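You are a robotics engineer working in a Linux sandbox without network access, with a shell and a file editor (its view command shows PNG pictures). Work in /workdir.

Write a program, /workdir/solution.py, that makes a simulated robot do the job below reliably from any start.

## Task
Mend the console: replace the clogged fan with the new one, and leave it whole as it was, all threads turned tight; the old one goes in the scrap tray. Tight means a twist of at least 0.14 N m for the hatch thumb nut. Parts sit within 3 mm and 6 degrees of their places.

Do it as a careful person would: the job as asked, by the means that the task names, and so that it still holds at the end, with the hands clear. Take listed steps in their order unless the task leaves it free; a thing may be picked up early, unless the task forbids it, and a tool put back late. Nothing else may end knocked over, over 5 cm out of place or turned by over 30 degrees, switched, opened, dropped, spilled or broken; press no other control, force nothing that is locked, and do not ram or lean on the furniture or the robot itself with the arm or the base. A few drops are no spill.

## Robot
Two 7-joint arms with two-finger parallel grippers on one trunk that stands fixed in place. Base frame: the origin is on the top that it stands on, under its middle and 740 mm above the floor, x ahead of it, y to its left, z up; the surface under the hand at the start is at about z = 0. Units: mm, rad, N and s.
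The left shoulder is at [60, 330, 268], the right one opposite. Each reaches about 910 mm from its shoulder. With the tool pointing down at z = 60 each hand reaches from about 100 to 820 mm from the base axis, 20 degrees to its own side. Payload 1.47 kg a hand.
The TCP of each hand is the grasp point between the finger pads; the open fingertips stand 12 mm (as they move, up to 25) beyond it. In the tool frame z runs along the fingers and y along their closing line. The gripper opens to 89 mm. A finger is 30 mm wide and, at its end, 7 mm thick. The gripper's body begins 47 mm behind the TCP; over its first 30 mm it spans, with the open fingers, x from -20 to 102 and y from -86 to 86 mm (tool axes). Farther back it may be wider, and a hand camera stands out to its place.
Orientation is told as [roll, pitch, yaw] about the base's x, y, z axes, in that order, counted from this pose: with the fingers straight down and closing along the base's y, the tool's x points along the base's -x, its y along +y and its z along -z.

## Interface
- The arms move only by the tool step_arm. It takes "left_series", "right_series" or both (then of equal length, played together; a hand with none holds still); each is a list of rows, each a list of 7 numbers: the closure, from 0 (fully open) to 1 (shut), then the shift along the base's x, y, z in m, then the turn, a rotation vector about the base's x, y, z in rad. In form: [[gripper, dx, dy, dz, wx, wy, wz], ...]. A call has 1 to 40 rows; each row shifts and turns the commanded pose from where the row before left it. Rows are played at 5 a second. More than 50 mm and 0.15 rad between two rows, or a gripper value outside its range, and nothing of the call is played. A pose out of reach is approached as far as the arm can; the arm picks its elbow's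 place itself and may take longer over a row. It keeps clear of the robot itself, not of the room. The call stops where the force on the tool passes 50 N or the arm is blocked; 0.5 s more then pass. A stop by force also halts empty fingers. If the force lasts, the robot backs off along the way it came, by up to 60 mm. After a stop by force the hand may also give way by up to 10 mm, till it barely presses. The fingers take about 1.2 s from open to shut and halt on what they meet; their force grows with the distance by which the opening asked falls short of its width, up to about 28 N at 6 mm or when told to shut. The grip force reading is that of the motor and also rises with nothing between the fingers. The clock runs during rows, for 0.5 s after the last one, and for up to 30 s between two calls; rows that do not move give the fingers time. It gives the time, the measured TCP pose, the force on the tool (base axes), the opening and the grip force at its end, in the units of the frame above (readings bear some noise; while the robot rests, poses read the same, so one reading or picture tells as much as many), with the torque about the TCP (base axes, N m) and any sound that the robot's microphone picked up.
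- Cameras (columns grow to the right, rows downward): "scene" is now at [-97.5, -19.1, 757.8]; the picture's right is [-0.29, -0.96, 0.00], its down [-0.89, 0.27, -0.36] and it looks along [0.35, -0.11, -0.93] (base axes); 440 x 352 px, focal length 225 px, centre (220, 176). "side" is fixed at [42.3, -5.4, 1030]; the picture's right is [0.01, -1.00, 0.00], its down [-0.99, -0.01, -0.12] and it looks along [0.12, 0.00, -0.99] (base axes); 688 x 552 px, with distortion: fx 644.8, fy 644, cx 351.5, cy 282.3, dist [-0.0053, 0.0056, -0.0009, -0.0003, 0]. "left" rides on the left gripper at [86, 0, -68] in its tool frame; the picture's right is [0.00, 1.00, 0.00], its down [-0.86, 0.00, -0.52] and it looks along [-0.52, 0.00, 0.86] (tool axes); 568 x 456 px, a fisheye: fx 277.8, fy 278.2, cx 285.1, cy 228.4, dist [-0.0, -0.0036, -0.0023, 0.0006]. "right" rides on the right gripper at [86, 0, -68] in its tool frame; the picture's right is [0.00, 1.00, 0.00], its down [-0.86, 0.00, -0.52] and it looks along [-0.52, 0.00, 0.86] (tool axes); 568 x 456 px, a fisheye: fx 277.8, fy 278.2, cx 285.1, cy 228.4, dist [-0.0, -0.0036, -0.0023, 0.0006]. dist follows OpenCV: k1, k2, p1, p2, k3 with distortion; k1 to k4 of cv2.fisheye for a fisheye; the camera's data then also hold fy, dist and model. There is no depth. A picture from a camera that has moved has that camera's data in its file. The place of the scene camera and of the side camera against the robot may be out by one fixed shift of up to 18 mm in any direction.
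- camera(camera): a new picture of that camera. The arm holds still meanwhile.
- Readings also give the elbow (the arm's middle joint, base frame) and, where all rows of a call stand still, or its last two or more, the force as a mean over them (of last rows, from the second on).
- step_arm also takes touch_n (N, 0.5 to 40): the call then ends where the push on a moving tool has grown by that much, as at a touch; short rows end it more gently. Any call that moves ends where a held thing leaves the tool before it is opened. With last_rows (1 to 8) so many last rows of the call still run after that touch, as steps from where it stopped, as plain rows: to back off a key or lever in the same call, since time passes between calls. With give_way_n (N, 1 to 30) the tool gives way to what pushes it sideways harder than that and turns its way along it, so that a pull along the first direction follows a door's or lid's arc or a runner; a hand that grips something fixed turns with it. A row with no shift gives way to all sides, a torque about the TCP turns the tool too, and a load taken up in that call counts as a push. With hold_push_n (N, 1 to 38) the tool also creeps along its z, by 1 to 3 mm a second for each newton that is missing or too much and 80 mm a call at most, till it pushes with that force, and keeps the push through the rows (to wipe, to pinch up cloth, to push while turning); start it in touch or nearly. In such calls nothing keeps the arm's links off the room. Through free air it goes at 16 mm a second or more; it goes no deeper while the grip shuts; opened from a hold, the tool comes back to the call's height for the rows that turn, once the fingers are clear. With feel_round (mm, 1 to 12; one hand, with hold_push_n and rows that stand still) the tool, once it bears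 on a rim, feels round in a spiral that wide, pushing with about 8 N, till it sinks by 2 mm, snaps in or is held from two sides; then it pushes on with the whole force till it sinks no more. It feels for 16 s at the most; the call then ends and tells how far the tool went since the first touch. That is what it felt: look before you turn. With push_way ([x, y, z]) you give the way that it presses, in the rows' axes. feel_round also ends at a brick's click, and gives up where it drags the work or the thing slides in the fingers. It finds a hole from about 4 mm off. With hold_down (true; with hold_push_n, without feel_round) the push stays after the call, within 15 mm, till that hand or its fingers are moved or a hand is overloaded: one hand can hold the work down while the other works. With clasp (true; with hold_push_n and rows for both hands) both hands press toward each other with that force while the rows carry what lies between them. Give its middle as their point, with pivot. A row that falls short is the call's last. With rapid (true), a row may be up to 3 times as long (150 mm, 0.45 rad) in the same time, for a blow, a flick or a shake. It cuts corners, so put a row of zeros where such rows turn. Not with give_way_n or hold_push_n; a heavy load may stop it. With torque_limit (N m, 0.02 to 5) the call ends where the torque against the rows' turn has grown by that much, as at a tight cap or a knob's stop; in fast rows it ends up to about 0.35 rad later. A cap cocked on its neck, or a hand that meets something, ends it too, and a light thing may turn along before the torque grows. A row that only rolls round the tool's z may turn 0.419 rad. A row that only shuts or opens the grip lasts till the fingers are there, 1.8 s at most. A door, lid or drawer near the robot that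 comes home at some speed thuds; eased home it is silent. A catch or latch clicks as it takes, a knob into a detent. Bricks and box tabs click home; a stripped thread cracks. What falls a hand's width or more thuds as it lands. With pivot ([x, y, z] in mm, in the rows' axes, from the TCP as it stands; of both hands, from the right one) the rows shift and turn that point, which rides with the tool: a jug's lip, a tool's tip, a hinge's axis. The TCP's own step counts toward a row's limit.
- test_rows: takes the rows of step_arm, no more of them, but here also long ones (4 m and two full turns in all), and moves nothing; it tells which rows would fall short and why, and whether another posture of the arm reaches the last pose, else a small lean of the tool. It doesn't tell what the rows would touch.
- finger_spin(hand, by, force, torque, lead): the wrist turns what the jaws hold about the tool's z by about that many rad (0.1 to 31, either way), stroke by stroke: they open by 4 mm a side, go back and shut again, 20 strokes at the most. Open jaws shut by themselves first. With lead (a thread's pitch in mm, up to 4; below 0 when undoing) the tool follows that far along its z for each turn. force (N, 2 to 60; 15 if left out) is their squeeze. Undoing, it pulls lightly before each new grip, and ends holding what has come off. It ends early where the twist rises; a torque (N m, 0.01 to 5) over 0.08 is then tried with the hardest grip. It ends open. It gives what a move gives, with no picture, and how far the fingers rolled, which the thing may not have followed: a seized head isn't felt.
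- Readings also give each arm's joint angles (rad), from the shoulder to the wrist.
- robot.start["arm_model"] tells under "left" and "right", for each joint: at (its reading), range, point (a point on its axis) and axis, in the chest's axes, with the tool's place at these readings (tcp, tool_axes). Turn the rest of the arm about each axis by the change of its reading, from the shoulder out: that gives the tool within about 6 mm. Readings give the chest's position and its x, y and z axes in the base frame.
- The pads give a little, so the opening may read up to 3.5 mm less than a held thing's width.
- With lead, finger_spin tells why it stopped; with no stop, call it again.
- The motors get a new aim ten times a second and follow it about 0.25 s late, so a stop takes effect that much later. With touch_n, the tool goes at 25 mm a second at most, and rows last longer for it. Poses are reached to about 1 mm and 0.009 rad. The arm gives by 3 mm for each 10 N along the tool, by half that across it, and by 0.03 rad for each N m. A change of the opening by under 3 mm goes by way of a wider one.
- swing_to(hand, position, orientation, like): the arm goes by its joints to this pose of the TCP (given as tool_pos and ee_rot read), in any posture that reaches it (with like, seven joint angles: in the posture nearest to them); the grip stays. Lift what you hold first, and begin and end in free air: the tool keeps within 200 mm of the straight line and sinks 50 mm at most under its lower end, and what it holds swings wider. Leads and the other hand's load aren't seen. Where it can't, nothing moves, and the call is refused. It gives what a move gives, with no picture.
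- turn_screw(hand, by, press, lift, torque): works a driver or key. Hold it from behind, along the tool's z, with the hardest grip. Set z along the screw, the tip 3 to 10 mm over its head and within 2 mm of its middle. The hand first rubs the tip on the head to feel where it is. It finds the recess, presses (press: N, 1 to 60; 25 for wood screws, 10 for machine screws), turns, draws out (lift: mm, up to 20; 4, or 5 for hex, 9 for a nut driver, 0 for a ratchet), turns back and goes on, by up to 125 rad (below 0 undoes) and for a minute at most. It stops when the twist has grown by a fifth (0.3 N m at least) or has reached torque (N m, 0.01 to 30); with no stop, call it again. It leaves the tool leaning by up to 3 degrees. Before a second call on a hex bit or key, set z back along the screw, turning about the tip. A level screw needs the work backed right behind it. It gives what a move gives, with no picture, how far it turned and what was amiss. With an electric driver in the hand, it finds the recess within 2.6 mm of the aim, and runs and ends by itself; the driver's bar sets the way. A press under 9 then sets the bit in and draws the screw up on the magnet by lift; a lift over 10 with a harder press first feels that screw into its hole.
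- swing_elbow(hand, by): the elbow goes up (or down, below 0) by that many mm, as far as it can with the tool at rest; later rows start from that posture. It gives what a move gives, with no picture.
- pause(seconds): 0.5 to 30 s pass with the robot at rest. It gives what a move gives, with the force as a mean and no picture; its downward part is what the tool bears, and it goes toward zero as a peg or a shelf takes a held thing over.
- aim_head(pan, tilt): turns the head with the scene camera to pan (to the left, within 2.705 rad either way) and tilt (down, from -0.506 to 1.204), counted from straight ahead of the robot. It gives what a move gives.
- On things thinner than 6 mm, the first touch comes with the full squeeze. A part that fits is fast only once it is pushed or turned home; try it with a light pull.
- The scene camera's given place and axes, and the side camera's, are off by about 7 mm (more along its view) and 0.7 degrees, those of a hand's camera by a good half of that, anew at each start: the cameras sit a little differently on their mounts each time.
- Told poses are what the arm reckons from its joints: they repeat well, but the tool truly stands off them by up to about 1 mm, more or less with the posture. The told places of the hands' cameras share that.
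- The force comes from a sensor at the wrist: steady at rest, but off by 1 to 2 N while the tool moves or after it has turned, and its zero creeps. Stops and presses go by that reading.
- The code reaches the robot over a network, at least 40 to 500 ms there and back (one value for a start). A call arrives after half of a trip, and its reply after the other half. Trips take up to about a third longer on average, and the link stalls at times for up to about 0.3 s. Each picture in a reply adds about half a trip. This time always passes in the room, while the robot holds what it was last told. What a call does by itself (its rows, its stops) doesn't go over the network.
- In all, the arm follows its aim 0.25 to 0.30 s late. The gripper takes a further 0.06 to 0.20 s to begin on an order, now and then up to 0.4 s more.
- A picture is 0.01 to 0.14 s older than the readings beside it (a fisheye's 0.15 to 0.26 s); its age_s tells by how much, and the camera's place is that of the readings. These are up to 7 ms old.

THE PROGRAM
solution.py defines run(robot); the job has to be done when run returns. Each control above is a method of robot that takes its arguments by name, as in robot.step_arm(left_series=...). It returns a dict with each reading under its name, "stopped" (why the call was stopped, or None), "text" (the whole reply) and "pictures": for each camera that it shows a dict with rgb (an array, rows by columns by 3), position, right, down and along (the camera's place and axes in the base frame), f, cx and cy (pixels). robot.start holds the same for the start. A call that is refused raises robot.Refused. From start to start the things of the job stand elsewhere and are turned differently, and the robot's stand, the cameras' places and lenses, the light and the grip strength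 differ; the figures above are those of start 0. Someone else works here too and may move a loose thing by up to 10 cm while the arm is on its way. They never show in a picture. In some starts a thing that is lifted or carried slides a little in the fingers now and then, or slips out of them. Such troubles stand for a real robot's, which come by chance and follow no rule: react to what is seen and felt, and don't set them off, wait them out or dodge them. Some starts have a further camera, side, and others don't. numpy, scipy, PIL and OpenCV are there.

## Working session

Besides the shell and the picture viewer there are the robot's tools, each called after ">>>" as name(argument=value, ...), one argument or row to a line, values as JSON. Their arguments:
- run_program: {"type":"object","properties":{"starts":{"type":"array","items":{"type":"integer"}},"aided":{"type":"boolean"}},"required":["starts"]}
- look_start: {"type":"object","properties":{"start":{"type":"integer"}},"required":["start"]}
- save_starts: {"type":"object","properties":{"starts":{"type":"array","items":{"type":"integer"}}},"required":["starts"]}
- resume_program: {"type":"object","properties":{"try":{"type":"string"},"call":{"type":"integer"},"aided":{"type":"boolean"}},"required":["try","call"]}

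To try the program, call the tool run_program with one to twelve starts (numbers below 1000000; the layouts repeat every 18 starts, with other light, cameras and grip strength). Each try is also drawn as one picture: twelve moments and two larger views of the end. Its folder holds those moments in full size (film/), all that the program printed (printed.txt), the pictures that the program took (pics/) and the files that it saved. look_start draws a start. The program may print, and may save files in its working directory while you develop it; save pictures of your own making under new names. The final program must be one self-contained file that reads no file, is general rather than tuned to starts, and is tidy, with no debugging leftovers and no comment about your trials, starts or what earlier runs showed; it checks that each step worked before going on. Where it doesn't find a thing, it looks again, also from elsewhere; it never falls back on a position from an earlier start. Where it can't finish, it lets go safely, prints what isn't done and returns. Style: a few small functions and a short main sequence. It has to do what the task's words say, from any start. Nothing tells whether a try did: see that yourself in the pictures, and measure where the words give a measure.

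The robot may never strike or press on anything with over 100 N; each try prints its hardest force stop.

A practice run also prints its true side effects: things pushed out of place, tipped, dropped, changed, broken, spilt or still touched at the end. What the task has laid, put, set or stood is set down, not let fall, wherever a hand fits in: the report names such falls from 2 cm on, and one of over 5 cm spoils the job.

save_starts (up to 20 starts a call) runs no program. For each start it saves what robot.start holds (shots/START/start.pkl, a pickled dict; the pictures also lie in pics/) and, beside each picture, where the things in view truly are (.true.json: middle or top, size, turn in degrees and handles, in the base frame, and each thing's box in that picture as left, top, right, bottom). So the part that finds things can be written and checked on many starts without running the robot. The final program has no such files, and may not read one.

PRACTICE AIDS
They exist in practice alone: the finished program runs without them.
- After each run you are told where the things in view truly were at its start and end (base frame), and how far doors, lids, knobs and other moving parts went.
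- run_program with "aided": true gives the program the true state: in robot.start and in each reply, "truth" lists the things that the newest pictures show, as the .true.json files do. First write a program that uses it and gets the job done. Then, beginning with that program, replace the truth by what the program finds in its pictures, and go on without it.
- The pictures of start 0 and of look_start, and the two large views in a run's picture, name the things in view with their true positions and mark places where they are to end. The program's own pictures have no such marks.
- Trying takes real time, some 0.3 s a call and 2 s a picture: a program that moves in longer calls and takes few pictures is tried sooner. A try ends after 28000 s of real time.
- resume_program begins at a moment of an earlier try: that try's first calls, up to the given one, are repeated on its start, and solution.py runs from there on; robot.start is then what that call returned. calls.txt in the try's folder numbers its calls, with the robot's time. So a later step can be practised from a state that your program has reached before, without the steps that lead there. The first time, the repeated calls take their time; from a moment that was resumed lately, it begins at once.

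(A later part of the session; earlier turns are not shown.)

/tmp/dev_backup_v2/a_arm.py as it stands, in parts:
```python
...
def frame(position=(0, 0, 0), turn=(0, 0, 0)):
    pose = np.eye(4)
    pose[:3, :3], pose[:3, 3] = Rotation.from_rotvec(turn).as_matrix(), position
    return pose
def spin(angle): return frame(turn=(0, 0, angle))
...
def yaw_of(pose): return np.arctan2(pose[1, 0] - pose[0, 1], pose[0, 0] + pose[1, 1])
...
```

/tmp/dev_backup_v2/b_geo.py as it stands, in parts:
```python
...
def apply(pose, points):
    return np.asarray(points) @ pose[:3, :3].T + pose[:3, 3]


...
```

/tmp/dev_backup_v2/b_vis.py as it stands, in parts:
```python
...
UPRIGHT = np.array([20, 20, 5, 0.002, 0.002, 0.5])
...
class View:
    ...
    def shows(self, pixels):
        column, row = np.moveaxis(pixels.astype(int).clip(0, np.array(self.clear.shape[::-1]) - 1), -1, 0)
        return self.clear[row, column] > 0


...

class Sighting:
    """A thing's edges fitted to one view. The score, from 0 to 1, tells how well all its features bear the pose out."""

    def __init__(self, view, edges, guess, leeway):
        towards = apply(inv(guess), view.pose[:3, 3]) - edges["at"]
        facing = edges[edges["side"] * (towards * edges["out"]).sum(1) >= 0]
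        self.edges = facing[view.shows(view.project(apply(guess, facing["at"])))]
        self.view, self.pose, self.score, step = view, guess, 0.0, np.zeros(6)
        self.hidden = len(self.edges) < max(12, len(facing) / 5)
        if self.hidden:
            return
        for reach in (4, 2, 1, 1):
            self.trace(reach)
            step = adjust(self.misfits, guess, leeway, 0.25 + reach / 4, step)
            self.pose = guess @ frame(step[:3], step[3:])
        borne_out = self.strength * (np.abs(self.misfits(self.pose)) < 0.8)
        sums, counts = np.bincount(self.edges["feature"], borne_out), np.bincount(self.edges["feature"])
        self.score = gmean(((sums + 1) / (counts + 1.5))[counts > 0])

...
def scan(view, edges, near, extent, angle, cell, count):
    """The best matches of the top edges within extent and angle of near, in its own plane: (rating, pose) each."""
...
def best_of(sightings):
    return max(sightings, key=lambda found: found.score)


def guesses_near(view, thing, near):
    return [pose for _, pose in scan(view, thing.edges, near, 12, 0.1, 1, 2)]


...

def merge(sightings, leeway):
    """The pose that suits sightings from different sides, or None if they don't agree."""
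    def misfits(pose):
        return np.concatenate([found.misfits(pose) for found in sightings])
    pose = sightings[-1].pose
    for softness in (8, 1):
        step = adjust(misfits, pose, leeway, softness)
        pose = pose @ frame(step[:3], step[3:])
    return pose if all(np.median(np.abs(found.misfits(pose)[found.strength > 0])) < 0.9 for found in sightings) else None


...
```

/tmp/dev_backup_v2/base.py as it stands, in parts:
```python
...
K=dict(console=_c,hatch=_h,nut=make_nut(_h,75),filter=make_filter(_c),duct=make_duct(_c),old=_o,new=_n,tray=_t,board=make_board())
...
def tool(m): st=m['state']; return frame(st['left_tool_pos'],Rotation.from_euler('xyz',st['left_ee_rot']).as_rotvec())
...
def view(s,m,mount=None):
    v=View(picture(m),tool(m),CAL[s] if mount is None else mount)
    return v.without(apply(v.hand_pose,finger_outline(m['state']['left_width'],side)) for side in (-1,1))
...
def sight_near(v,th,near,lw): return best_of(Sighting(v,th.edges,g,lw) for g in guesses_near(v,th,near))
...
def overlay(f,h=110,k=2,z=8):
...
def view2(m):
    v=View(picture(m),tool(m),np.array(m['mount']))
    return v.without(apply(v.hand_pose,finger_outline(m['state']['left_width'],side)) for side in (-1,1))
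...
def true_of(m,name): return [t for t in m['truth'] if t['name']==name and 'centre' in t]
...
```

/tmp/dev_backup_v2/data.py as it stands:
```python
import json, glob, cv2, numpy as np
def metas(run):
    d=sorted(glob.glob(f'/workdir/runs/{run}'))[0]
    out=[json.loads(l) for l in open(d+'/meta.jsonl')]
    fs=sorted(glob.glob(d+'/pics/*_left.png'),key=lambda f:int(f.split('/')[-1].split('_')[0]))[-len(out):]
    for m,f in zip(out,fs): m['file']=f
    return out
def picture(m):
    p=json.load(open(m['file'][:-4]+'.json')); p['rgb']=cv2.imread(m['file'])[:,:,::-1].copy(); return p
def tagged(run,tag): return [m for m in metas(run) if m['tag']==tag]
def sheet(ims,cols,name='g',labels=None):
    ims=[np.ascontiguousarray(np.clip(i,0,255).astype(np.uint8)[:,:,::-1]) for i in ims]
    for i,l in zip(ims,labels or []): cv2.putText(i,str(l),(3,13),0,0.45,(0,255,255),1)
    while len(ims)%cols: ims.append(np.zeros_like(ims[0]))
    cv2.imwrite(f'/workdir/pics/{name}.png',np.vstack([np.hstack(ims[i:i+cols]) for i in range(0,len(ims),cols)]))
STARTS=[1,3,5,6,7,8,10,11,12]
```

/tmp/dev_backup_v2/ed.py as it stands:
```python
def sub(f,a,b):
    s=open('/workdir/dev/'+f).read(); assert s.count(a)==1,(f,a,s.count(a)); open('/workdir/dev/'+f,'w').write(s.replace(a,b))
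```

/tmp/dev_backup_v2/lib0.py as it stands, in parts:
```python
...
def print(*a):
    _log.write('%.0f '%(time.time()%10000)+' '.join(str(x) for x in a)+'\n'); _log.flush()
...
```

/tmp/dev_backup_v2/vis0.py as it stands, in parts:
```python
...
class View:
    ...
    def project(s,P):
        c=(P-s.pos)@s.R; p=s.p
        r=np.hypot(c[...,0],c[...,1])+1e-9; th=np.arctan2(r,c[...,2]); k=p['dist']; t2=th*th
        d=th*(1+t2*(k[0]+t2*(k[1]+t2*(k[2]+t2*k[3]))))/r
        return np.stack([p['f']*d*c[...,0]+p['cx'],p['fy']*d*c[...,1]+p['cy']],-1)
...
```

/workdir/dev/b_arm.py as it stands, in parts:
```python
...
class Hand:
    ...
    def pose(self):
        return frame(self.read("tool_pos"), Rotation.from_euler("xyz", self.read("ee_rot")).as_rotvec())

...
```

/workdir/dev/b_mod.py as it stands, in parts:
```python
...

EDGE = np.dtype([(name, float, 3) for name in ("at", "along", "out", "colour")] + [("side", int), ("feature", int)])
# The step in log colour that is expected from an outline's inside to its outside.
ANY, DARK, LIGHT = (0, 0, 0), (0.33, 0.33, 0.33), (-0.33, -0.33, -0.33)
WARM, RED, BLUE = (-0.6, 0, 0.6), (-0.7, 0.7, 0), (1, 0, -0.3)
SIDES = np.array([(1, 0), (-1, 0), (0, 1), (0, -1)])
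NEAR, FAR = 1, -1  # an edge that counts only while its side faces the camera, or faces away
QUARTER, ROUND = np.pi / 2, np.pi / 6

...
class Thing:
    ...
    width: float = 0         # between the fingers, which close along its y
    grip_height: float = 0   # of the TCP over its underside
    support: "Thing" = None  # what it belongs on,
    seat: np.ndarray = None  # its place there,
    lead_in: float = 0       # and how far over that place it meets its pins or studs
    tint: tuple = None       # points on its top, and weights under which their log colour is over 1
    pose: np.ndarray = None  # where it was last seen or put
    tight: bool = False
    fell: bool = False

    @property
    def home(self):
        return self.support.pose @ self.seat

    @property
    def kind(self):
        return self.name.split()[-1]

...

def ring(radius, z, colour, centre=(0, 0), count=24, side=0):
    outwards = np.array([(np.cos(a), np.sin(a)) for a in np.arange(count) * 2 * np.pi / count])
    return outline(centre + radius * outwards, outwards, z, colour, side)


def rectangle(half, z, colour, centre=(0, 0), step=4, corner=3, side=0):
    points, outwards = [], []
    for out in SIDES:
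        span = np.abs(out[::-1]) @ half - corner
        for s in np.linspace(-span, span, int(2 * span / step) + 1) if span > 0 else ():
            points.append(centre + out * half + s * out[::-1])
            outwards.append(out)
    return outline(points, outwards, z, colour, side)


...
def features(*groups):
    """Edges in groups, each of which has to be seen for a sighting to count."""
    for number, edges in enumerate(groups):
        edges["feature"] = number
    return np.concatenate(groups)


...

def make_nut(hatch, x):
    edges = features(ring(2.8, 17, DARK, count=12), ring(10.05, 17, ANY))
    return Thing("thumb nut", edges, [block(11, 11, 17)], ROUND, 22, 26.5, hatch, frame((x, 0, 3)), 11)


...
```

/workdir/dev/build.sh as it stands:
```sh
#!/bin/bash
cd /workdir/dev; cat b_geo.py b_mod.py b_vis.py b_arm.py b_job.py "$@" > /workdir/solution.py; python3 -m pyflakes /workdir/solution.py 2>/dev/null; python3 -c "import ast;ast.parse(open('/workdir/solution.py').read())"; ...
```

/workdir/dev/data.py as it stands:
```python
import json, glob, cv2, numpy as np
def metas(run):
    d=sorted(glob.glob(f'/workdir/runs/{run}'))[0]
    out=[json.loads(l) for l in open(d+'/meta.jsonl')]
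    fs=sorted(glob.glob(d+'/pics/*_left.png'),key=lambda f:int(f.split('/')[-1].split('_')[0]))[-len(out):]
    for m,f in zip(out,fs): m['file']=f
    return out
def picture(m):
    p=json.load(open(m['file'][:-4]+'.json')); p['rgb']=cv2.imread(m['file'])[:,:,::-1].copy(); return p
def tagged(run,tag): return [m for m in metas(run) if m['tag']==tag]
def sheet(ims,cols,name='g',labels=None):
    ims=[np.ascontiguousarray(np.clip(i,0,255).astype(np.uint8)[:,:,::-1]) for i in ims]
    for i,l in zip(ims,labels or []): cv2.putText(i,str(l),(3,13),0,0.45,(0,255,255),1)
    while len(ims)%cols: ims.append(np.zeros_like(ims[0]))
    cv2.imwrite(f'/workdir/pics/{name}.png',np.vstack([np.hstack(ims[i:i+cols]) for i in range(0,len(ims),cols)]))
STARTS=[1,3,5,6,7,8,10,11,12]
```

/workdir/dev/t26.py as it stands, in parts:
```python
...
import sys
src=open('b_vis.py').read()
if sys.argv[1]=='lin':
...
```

```bash
cd /workdir/dev; cat > t53.py <<'E'
from base import *
ims=[];lab=[]
for s,n0 in ((68,317),(61,339)):
    C=[]
    for m in metas(f'026_start{s}'):
        if m['n']<n0: continue
        for t in true_of(m,'hatch thumb nut'):
            if t.get('tilt',0)>20:
                v=view2(m); c=np.array(t['centre']); px=v.project(c); d=norm(v.pose[:3,3]-c)
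                if v.shows(px): C.append((d,m['n'],v,px,t))
    C.sort(key=lambda x:x[0]); seen=[]
    for d,n,v,px,t in C:
        if any(norm(v.pose[:3,3]-p)<15 for p in seen) or len(seen)>=6: continue
        seen.append(v.pose[:3,3]); h=36; c=px.astype(int)
        im=cv2.copyMakeBorder(v.rgb,h,h,h,h,0)[c[1]:c[1]+2*h,c[0]:c[0]+2*h]
        ims.append(cv2.resize(255*(im/255)**.7,None,fx=4,fy=4,interpolation=cv2.INTER_CUBIC)); lab.append(f'{s} #{n} d{d:.0f}')
    print(t)
    while len(ims)%6: ims.append(ims[0]*0); lab.append('')
for s,ns in ((67,(308,310,312,328)),(69,(303,309))):
    for n in ns:
        m=[m for m in metas(f'026_start{s}') if m['n']==n][0]; v=view2(m)
        t=min(true_of(m,'hatch thumb nut'),key=lambda t:norm(np.array(t['centre'])-tool(m)[:3,3])) if true_of(m,'hatch thumb nut') else None
        if t is None: ims.append(ims[0]*0); lab.append(''); continue
        g=frame((*t['centre'][:2],77)); f=sight_near(v,K['nut'],g,UPRIGHT); f.score=max(f.score,.01) if not f.hidden else 0
        ims.append(overlay(f,36,4)); lab.append(f'{s} #{n} {f.score:.2f}')
sheet(ims,6,labels=lab)
E
python3 t53.py
```

```text
{'name': 'hatch thumb nut', 'centre': [223.0, -70.0, 83.0], 'size': [22.0, 22.0, 17.0], 'yaw': 54.0, 'tilt': 180, 'foot_top_z': [74.0, 91.0]}
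{'name': 'hatch thumb nut', 'centre': [277.0, -139.0, 85.0], 'size': [22.0, 22.0, 17.0], 'yaw': 157.0, 'tilt': 90, 'foot_top_z': [74.0, 96.0]}
```

View /workdir/pics/g.png

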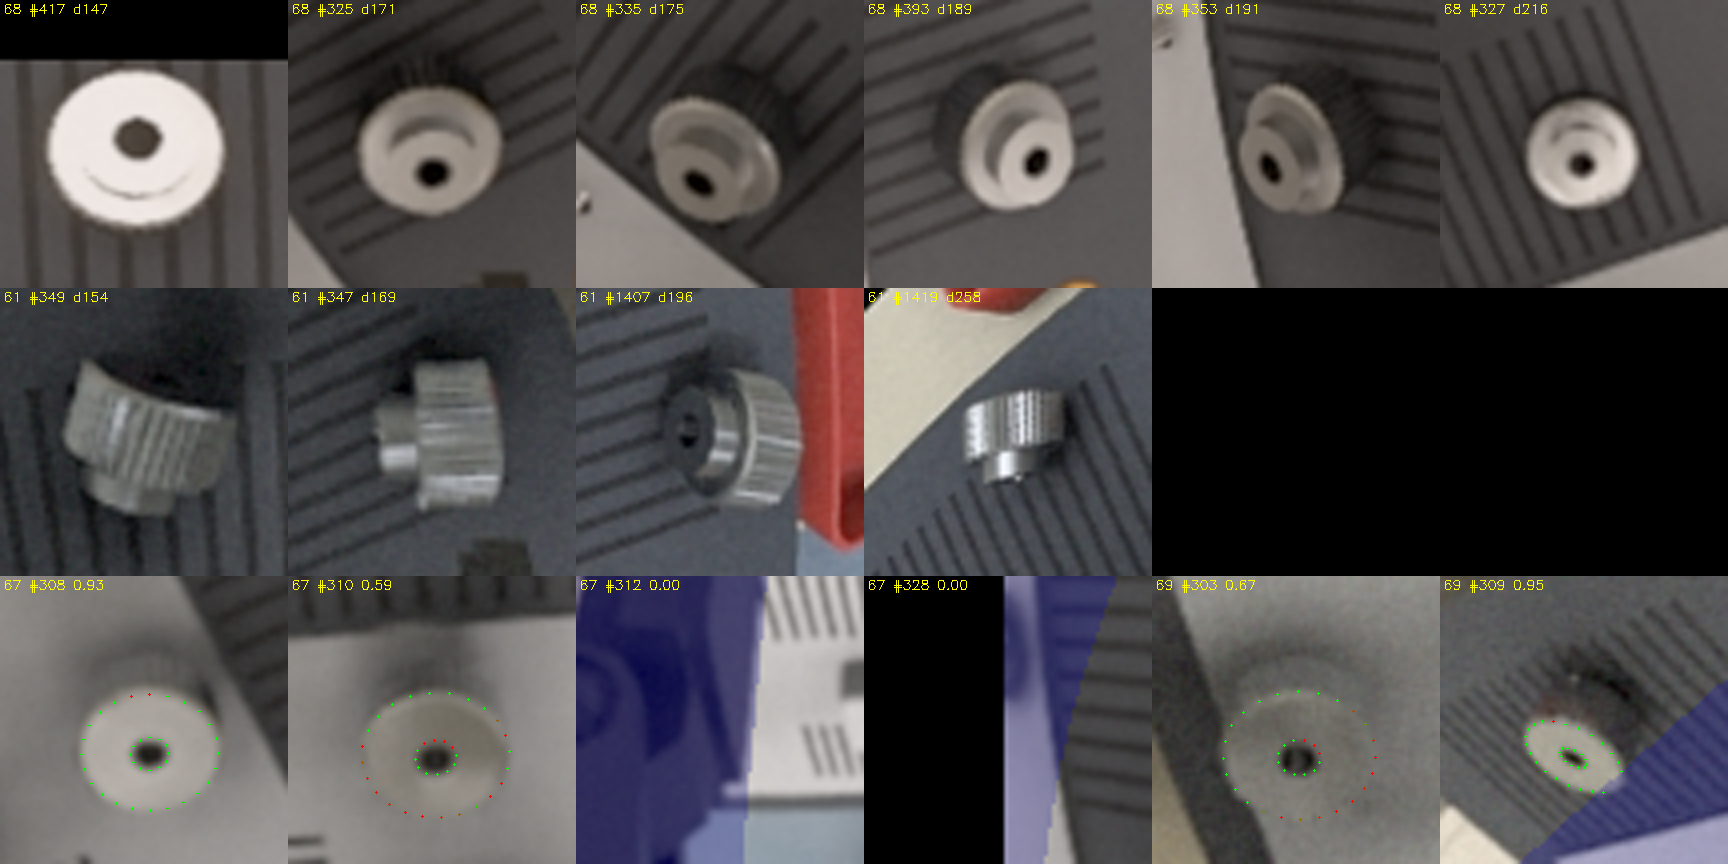

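```bash
cd /workdir/dev; cp -r /workdir/dev /tmp/dev_backup_v3; python3 - <<'E'
from ed import sub
# --- models
sub('b_mod.py','''+ [("side", int), ("feature", int)])''','''+ [("side", float, 2), ("feature", int)])''')
sub('b_mod.py','''NEAR, FAR = 1, -1  # an edge that counts only while its side faces the camera, or faces away
''','''# An edge counts while the cosine between its outward direction and that to the camera is in its range.
ALWAYS, NEAR, FAR, GRAZING = (-1, 1), (0, 1), (-1, 0), (-0.13, 0.13)
''')
sub('b_mod.py','count=24, side=0)','count=24, side=ALWAYS)')
sub('b_mod.py','corner=3, side=0)','corner=3, side=ALWAYS)')
sub('b_mod.py','''    fell: bool = False
''','''    lost: bool = False       # it fell, or is not where it was
''')
sub('b_mod.py','''def make_nut(hatch, x):
    edges = features(ring(2.8, 17, DARK, count=12), ring(10.05, 17, ANY))
    return Thing("thumb nut", edges, [block''','''def flank(radius, heights):
    """The sides of a cylinder, wherever it is seen from."""
    edges = np.concatenate([ring(radius, z, ANY, side=GRAZING) for z in heights])
    edges["along"] = 0, 0, 1
    return edges


def laid_over(edges):
    """A nut's edges when it lies on the rim of its head, with its top toward x."""
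    pose = frame((-11.5, 0, 11), (0, QUARTER, 0))
    edges["at"], edges["along"], edges["out"] = apply(pose, edges["at"]), edges["along"] @ pose[:3, :3].T, edges["out"] @ pose[:3, :3].T
    return edges


STANDING = features(ring(2.8, 17, BLACK, count=12), ring(10.05, 17, ANY))
UPSIDE_DOWN = features(ring(2.8, 17, BLACK, count=12), ring(6.3, 17, ANY, count=16), ring(10.5, 11, ANY))
ON_ITS_SIDE = laid_over(features(ring(10.6, 16.8, ANY, side=NEAR), ring(10.6, 6.2, ANY, side=NEAR), flank(10.9, (7.5, 9.5, 11.5, 13.5, 15.5)),
                                 np.r_[ring(6.3, 0, ANY, count=16, side=NEAR), flank(6.5, (1.5, 4))]))
NUT_ATTITUDES = [(STANDING, 0), (UPSIDE_DOWN, 0), *((ON_ITS_SIDE, yaw) for yaw in np.arange(24) * np.pi / 12)]


def make_nut(hatch, x):
    return Thing("thumb nut", STANDING, [block''')
sub('b_mod.py','''ANY, DARK, LIGHT = (0, 0, 0), (0.33, 0.33, 0.33), (-0.33, -0.33, -0.33)''','''ANY, DARK, BLACK, LIGHT = (0, 0, 0), (0.33, 0.33, 0.33), (0.06, 0.06, 0.06), (-0.33, -0.33, -0.33)''')
# --- vision
sub('b_vis.py','''        towards = apply(inv(guess), view.pose[:3, 3]) - edges["at"]
        facing = edges[edges["side"] * (towards * edges["out"]).sum(1) >= 0]
        self.edges = facing[view.shows(view.project(apply(guess, facing["at"])))]
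        self.view, self.pose, self.score, step = view, guess, 0.0, np.zeros(6)
        self.hidden = len(self.edges) < max(12, len(facing) / 5)
''','''        expected = facing(view, edges, guess)
        self.edges = expected[view.shows(view.project(apply(guess, expected["at"])))]
        self.view, self.model, self.pose, self.score, step = view, edges, guess, 0.0, np.zeros(6)
        self.hidden = len(self.edges) < max(24, len(expected) / 5)
''')
sub('b_vis.py','''class Sighting:''','''def facing(view, edges, pose):
    """The edges that count from where the camera is."""
    towards = apply(inv(pose), view.pose[:3, 3]) - edges["at"]
    cosines = (towards * edges["out"]).sum(1) / norm(towards, axis=1)
    return edges[(edges["side"][:, 0] <= cosines) & (cosines <= edges["side"][:, 1])]


class Sighting:''')
sub('b_vis.py','''def guesses_near(view, thing, near):
    return [pose for _, pose in scan(view, thing.edges, near, 12, 0.1, 1, 2)]
''','''def flattened(view, edges, pose):
    """The edges as the camera sees them against the ground under that pose."""
    edges, eye = facing(view, edges, pose), apply(inv(pose), view.pose[:3, 3])
    for name in ("at", "along"):
        edges[name] -= edges[name][:, 2:] * eye / eye[2]
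    edges["out"] = np.cross(edges["along"], (0, 0, 1))
    return edges


def guesses_near(view, edges, near):
    return [(edges, pose) for _, pose in scan(view, flattened(view, edges, near), near, 12, 0.1, 1, 2)]
''')
sub('b_vis.py','''def merge(sightings''','''def nut_guesses(view, tiles, edges, yaw):
    """Rough poses of a nut in one attitude on any of these tiles; the likeliest come first."""
    planes = (tile @ spin(yaw) for tile in tiles)
    matches = [match for plane in planes for match in scan(view, flattened(view, edges, plane), plane, 45, 0, 1.3, 2)]
    return [pose for _, pose in sorted(matches, key=lambda match: -match[0])]


def merge(sightings''')
E
cat > t54.py <<'E'
from base import *
ims=[];lab=[]
for s,ns in ((68,(325,335,393,353,327)),(61,(347,349,1407,1419))):
    for n in ns:
        m=[m for m in metas(f'026_start{s}') if m['n']==n][0]; v=view2(m)
        t=[t for t in true_of(m,'hatch thumb nut') if t.get('tilt',0)>20][0]; g=frame((*t['centre'][:2],74)); t0=time.time()
        F=[(best_of(Sighting(v,e,p,UPRIGHT) for e,p in guesses_near(v,e,g@spin(y)))) for e,y in NUT_ATTITUDES]
        f=best_of(F); sd=best_of(F[2:])
        print(s,n,'stand %.2f down %.2f side %.2f'%(F[0].score,F[1].score,sd.score),f.pose[:3,3],np.degrees(yaw_of(f.pose)).round(),t['centre'],t['yaw'],'%.1fs'%(time.time()-t0))
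        ims.append(overlay(f,36,4)); lab.append(f'{s} #{n} {f.score:.2f}')
sheet(ims,5,labels=lab)
E
python3 t54.py
```

```text
68 325 stand 0.65 down 0.62 side 0.54 [223.62 -69.22  73.37] -12.0 [223.0, -70.0, 83.0] 54.0 1.7s
68 335 stand 0.53 down 0.37 side 0.59 [219.89 -50.42  59.74] -0.0 [223.0, -70.0, 83.0] 54.0 1.7s
68 393 stand 0.61 down 0.66 side 0.60 [224.92 -69.06  75.47] 0.0 [223.0, -70.0, 83.0] 54.0 1.7s
68 353 stand 0.38 down 0.88 side 0.60 [224.82 -71.75  75.75] -2.0 [223.0, -70.0, 83.0] 54.0 1.8s
68 327 stand 0.47 down 0.74 side 0.64 [224.09 -69.74  73.6 ] 1.0 [223.0, -70.0, 83.0] 54.0 1.6s
61 347 stand 0.37 down 0.32 side 0.67 [ 280.04 -143.48   72.03] -111.0 [277.0, -139.0, 85.0] 157.0 1.6s
61 349 stand 0.41 down 0.35 side 0.75 [ 275.85 -141.75   74.63] 64.0 [277.0, -139.0, 85.0] 157.0 1.6s
61 1407 stand 0.53 down 0.49 side 0.83 [ 271.43 -147.99   66.67] -111.0 [277.0, -139.0, 85.0] 157.0 1.7s
61 1419 stand 0.38 down 0.48 side 0.82 [ 273.62 -140.5    70.15] -120.0 [277.0, -139.0, 85.0] 157.0 1.7s
```

View /workdir/pics/g.png

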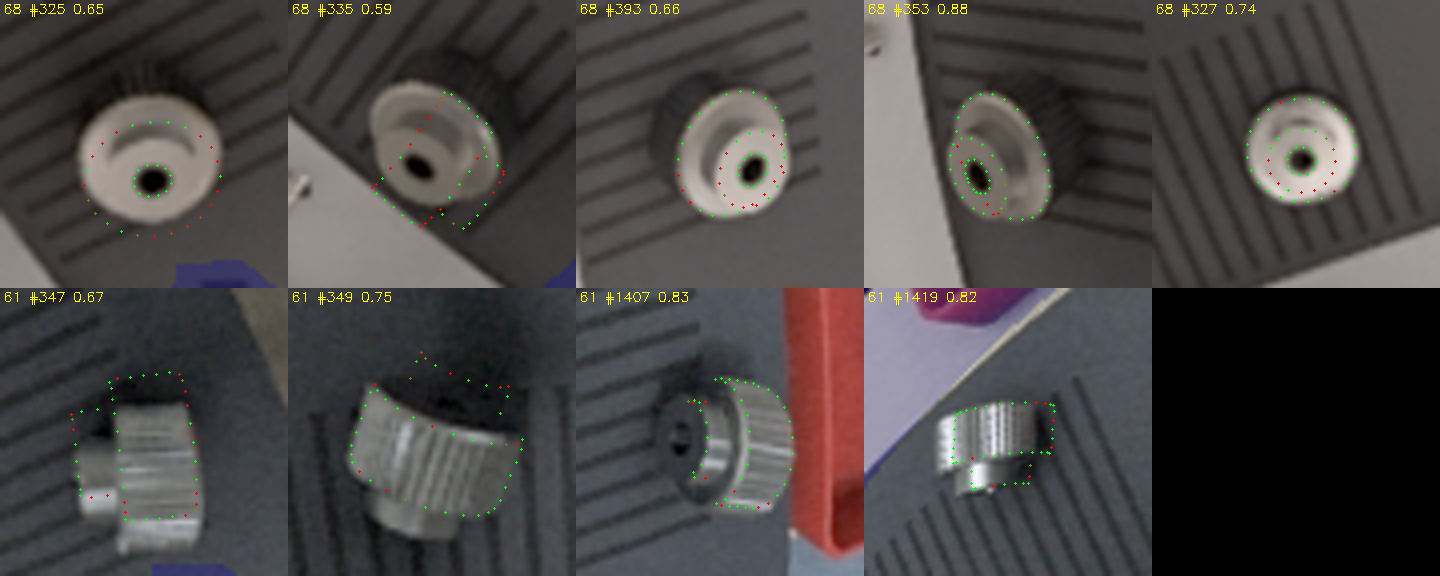

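```bash
cd /workdir/dev; wc -l b_*.py; cat b_geo.py; cat b_mod.py
```

```text
  108 b_arm.py
   76 b_geo.py
  406 b_job.py
  186 b_mod.py
   78 b_mod_old.py
  199 b_vis.py
  131 b_vis_old.py
 1184 total
"""Mend the console: swap its clogged fan for the new one and close it up again.

The left hand does the work, guided by its own camera. Lengths are in mm and poses are
4 x 4 matrices in the base frame. A thing's origin is the middle of its underside.
"""
import re
from contextlib import suppress
from copy import copy
from dataclasses import dataclass
from functools import cache
from itertools import chain, cycle, islice, product

import cv2
import numpy as np
from numpy.linalg import inv, norm
from scipy.optimize import least_squares
from scipy.spatial.transform import Rotation
from scipy.stats import gmean


# ---------------------------------------------------------------- poses

def frame(position=(0, 0, 0), turn=(0, 0, 0)):
    pose = np.eye(4)
    pose[:3, :3], pose[:3, 3] = Rotation.from_rotvec(turn).as_matrix(), position
    return pose


def spin(angle):
    return frame(turn=(0, 0, angle))


def raised(pose, height):
    return frame((0, 0, height)) @ pose


def at_height(pose, z):
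    return raised(pose, z - pose[2, 3])


def turn_of(pose):
    return Rotation.from_matrix(pose[:3, :3]).as_rotvec()


def yaw_of(pose):
    return np.arctan2(pose[1, 0] - pose[0, 1], pose[0, 0] + pose[1, 1])


def tilt_of(pose):
    return np.arccos(min(pose[2, 2], 1.0))


def level(pose):
    return frame(pose[:3, 3], (0, 0, yaw_of(pose)))


def distance(one, other):
    return norm((one - other)[:3, 3])


def apply(pose, points):
    return np.asarray(points) @ pose[:3, :3].T + pose[:3, 3]


def wrap(angle, period=2 * np.pi):
    return (angle + period / 2) % period - period / 2


def grid(xs, ys, zs):
    return np.stack(np.meshgrid(xs, ys, zs, indexing="ij"), -1).reshape(-1, 3).astype(float)


def patch(half):
    """Points all over a rectangle round the origin."""
    return grid(*(np.linspace(-h, h, int(h / 4) + 2) for h in half), [0])

# ---------------------------------------------------------------- the things

EDGE = np.dtype([(name, float, 3) for name in ("at", "along", "out", "colour")] + [("side", float, 2), ("feature", int)])
# The step in log colour that is expected from an outline's inside to its outside.
ANY, DARK, BLACK, LIGHT = (0, 0, 0), (0.33, 0.33, 0.33), (0.06, 0.06, 0.06), (-0.33, -0.33, -0.33)
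WARM, RED, BLUE = (-0.6, 0, 0.6), (-0.7, 0.7, 0), (1, 0, -0.3)
SIDES = np.array([(1, 0), (-1, 0), (0, 1), (0, -1)])
# An edge counts while the cosine between its outward direction and that to the camera is in its range.
ALWAYS, NEAR, FAR, GRAZING = (-1, 1), (0, 1), (-1, 0), (-0.13, 0.13)
QUARTER, ROUND = np.pi / 2, np.pi / 6


@dataclass(eq=False)
class Thing:
    name: str
    edges: np.ndarray
    blocks: list             # its shape from above: (half sizes, centre, height), later ones in place of earlier ones
    period: float            # the turn after which it looks the same
    width: float = 0         # between the fingers, which close along its y
    grip_height: float = 0   # of the TCP over its underside
    support: "Thing" = None  # what it belongs on,
    seat: np.ndarray = None  # its place there,
    lead_in: float = 0       # and how far over that place it meets its pins or studs
    tint: tuple = None       # points on its top, and weights under which their log colour is over 1
    pose: np.ndarray = None  # where it was last seen or put
    tight: bool = False
    lost: bool = False       # it fell, or is not where it was

    @property
    def home(self):
        return self.support.pose @ self.seat

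    @property
    def kind(self):
        return self.name.split()[-1]

    @property
    def is_nut(self):
        return self.kind == "nut"

    @property
    def half(self):
        return np.array(self.blocks[0][0])

    @property
    def hull(self):
        """Points all round it, a little outside."""
        boxes = [patch(np.add(half, 2)) + (*centre, z) for half, centre, height in self.blocks for z in (0, height)]
        return apply(self.pose, np.concatenate(boxes))

    def heights(self, points):
        """How high it reaches under these points."""
        local = apply(inv(level(self.pose)), points)[:, :2]
        heights = np.full(len(points), -np.inf)
        for half, centre, height in self.blocks:
            inside = (np.abs(local - centre) < half).all(1)
            heights[inside] = self.pose[2, 3] + height + local[inside] @ (inv(level(self.pose)) @ self.pose)[2, :2]
        return heights

    def turns(self):
        """The turns about its axis that leave it looking the same."""
        return [spin(angle) for angle in np.arange(0, 6.28, self.period)]


def outline(points, outwards, z, colour, side):
    return np.array([((x, y, z), (-b, a, 0), (a, b, 0), colour, side, 0) for (x, y), (a, b) in zip(points, outwards)], EDGE)


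def ring(radius, z, colour, centre=(0, 0), count=24, side=ALWAYS):
    outwards = np.array([(np.cos(a), np.sin(a)) for a in np.arange(count) * 2 * np.pi / count])
    return outline(centre + radius * outwards, outwards, z, colour, side)


def rectangle(half, z, colour, centre=(0, 0), step=4, corner=3, side=ALWAYS):
    points, outwards = [], []
    for out in SIDES:
        span = np.abs(out[::-1]) @ half - corner
        for s in np.linspace(-span, span, int(2 * span / step) + 1) if span > 0 else ():
            points.append(centre + out * half + s * out[::-1])
            outwards.append(out)
    return outline(points, outwards, z, colour, side)


def silhouette(half, height, colour):
    return np.r_[rectangle(half, height, colour, side=FAR), rectangle(half, 0, colour, side=NEAR)]


def corner_holes(z):
    return np.concatenate([ring(2, z, DARK, (x, y), 4) for x in (-20, 20) for y in (-20, 20)])


def by_side(edges):
    return [edges[edges["out"][:, :2] @ out > 0] for out in SIDES]


def features(*groups):
    """Edges in groups, each of which has to be seen for a sighting to count."""
    for number, edges in enumerate(groups):
        edges["feature"] = number
    return np.concatenate(groups)


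def block(half_x, half_y, height, x=0, y=0):
    return (half_x, half_y), (x, y), height


def make_board():
    return Thing("board", rectangle((120, 380), 6, WARM, step=12), [block(120, 380, 6)], np.pi)


def make_tray():
    outside = np.r_[rectangle((55, 65), 27.3, RED, (0, 0), 8, 10, FAR), rectangle((54, 64), 0, RED, (0, 0), 8, 10, NEAR)]
    return Thing("scrap tray", features(*by_side(outside)), [block(55, 65, 28), block(49, 59, 4)], np.pi)


def make_console():
    """Its origin lies under the middle of the fan well."""
    well, button = rectangle((57.8, 64), 68, DARK, step=6), ring(6.8, 67.5, WARM, (-60, -130))
    vents, rim = rectangle((46.125, 25.125), 68, DARK, (15, -115), 6, 1.125), rectangle((85, 130), 68, ANY, (0, -30), 10, 18, FAR)
    edges = features(well, np.r_[button, vents], rim)
    studs = [block(5, 5, 82, 0, y) for y in (-75, 75)]
    pins = [block(4, 4, 54, x, -x) for x in (-20, 20)]
    return Thing("console", edges, [block(85, 130, 68, 0, -30), block(57.5, 64, 16), block(25, 25, 28),
                                    block(10, 10, 76, -60, -130), *studs, *pins], 2 * np.pi)


def make_hatch(console):
    slots = np.concatenate([rectangle((51.125, 16.125), 3, DARK, (0, y), 5, 1.125) for y in (-38, 38)])
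    return Thing("hatch", features(rectangle((87.8, 65.7), 3, ANY, step=5, corner=4), *by_side(slots)),
                 [block(88, 66, 3), block(34, 14, 19)], np.pi, 28, 29.5, console, frame((0, 0, 68), (0, 0, QUARTER)), 14)


def flank(radius, heights):
    """The sides of a cylinder, wherever it is seen from."""
    edges = np.concatenate([ring(radius, z, ANY, side=GRAZING) for z in heights])
    edges["along"] = 0, 0, 1
    return edges


def laid_over(edges):
    """A nut's edges when it lies on the rim of its head, with its top toward x."""
    pose = frame((-11.5, 0, 11), (0, QUARTER, 0))
    edges["at"], edges["along"], edges["out"] = apply(pose, edges["at"]), edges["along"] @ pose[:3, :3].T, edges["out"] @ pose[:3, :3].T
    return edges


STANDING = features(ring(2.8, 17, BLACK, count=12), ring(10.05, 17, ANY))
UPSIDE_DOWN = features(ring(2.8, 17, BLACK, count=12), ring(6.3, 17, ANY, count=16), ring(10.5, 11, ANY))
ON_ITS_SIDE = laid_over(features(ring(10.6, 16.8, ANY, side=NEAR), ring(10.6, 6.2, ANY, side=NEAR), flank(10.9, (7.5, 9.5, 11.5, 13.5, 15.5)),
                                 np.r_[ring(6.3, 0, ANY, count=16, side=NEAR), flank(6.5, (1.5, 4))]))
NUT_ATTITUDES = [(STANDING, 0), (UPSIDE_DOWN, 0), *((ON_ITS_SIDE, yaw) for yaw in np.arange(24) * np.pi / 12)]


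def make_nut(hatch, x):
    return Thing("thumb nut", STANDING, [block(11, 11, 17)], ROUND, 22, 26.5, hatch, frame((x, 0, 3)), 11)


def make_filter(console):
    panes = [rectangle((10, 10), 12.4, BLUE, (x, y), 4, 2) for x in (-11, 11) for y in (-11, 11)]
    return Thing("dust filter", features(*panes), [block(25, 25, 12)], QUARTER, 50, 28.1, console, frame((0, 0, 55)), 5)


def make_duct(console):
    edges = features(silhouette((28.5, 28.5), 15.6, ANY), ring(22.4, 12, ANY), corner_holes(12))
    return Thing("air duct", edges, [block(28.6, 28.6, 16), block(26, 26, 12)], QUARTER, 57.2, 23.6, console, frame((0, 0, 43)), 11,
                 tint=(grid((-23, 23), (-15, 15), [13]), (2, 0, -2)))


def make_clogged_fan(tray):
    edges = features(rectangle((25, 25), 15, ANY), np.r_[ring(23.5, 15, DARK), corner_holes(15)], ring(9.9, 14.5, LIGHT))
    return Thing("clogged fan", edges, [block(25, 25, 15)], QUARTER, 50, 24.6, tray, frame((0, 0, 4)), 50)


def make_new_fan(console):
    edges = features(np.r_[silhouette((25.1, 25.1), 14.9, DARK), corner_holes(15)], ring(8, 14.5, LIGHT, count=32))
    return Thing("new fan", edges, [block(25, 25, 15)], QUARTER, 50, 24.6, console, frame((0, 0, 28)), 26,
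                 tint=(grid((-3, 3), (-3, 3), [14.5]), (-3, 3, 0)))


def finger_outline(opening, side):
    """Points on one finger and its linkage, in the hand's frame: z up, the camera toward -x."""
    tip = 30 - 55 * np.sqrt(1 - ((opening / 2 - 9) / 55) ** 2)
    section = [(0, 72), (0, 0), (7, 0), (12, 8), (13, 36), *np.linspace((18, 42), (47, 72), 7)]
    return np.array([(x, side * (opening / 2 + y), tip + z) for y, z in section for x in np.linspace(-16, 16, 7)])
```

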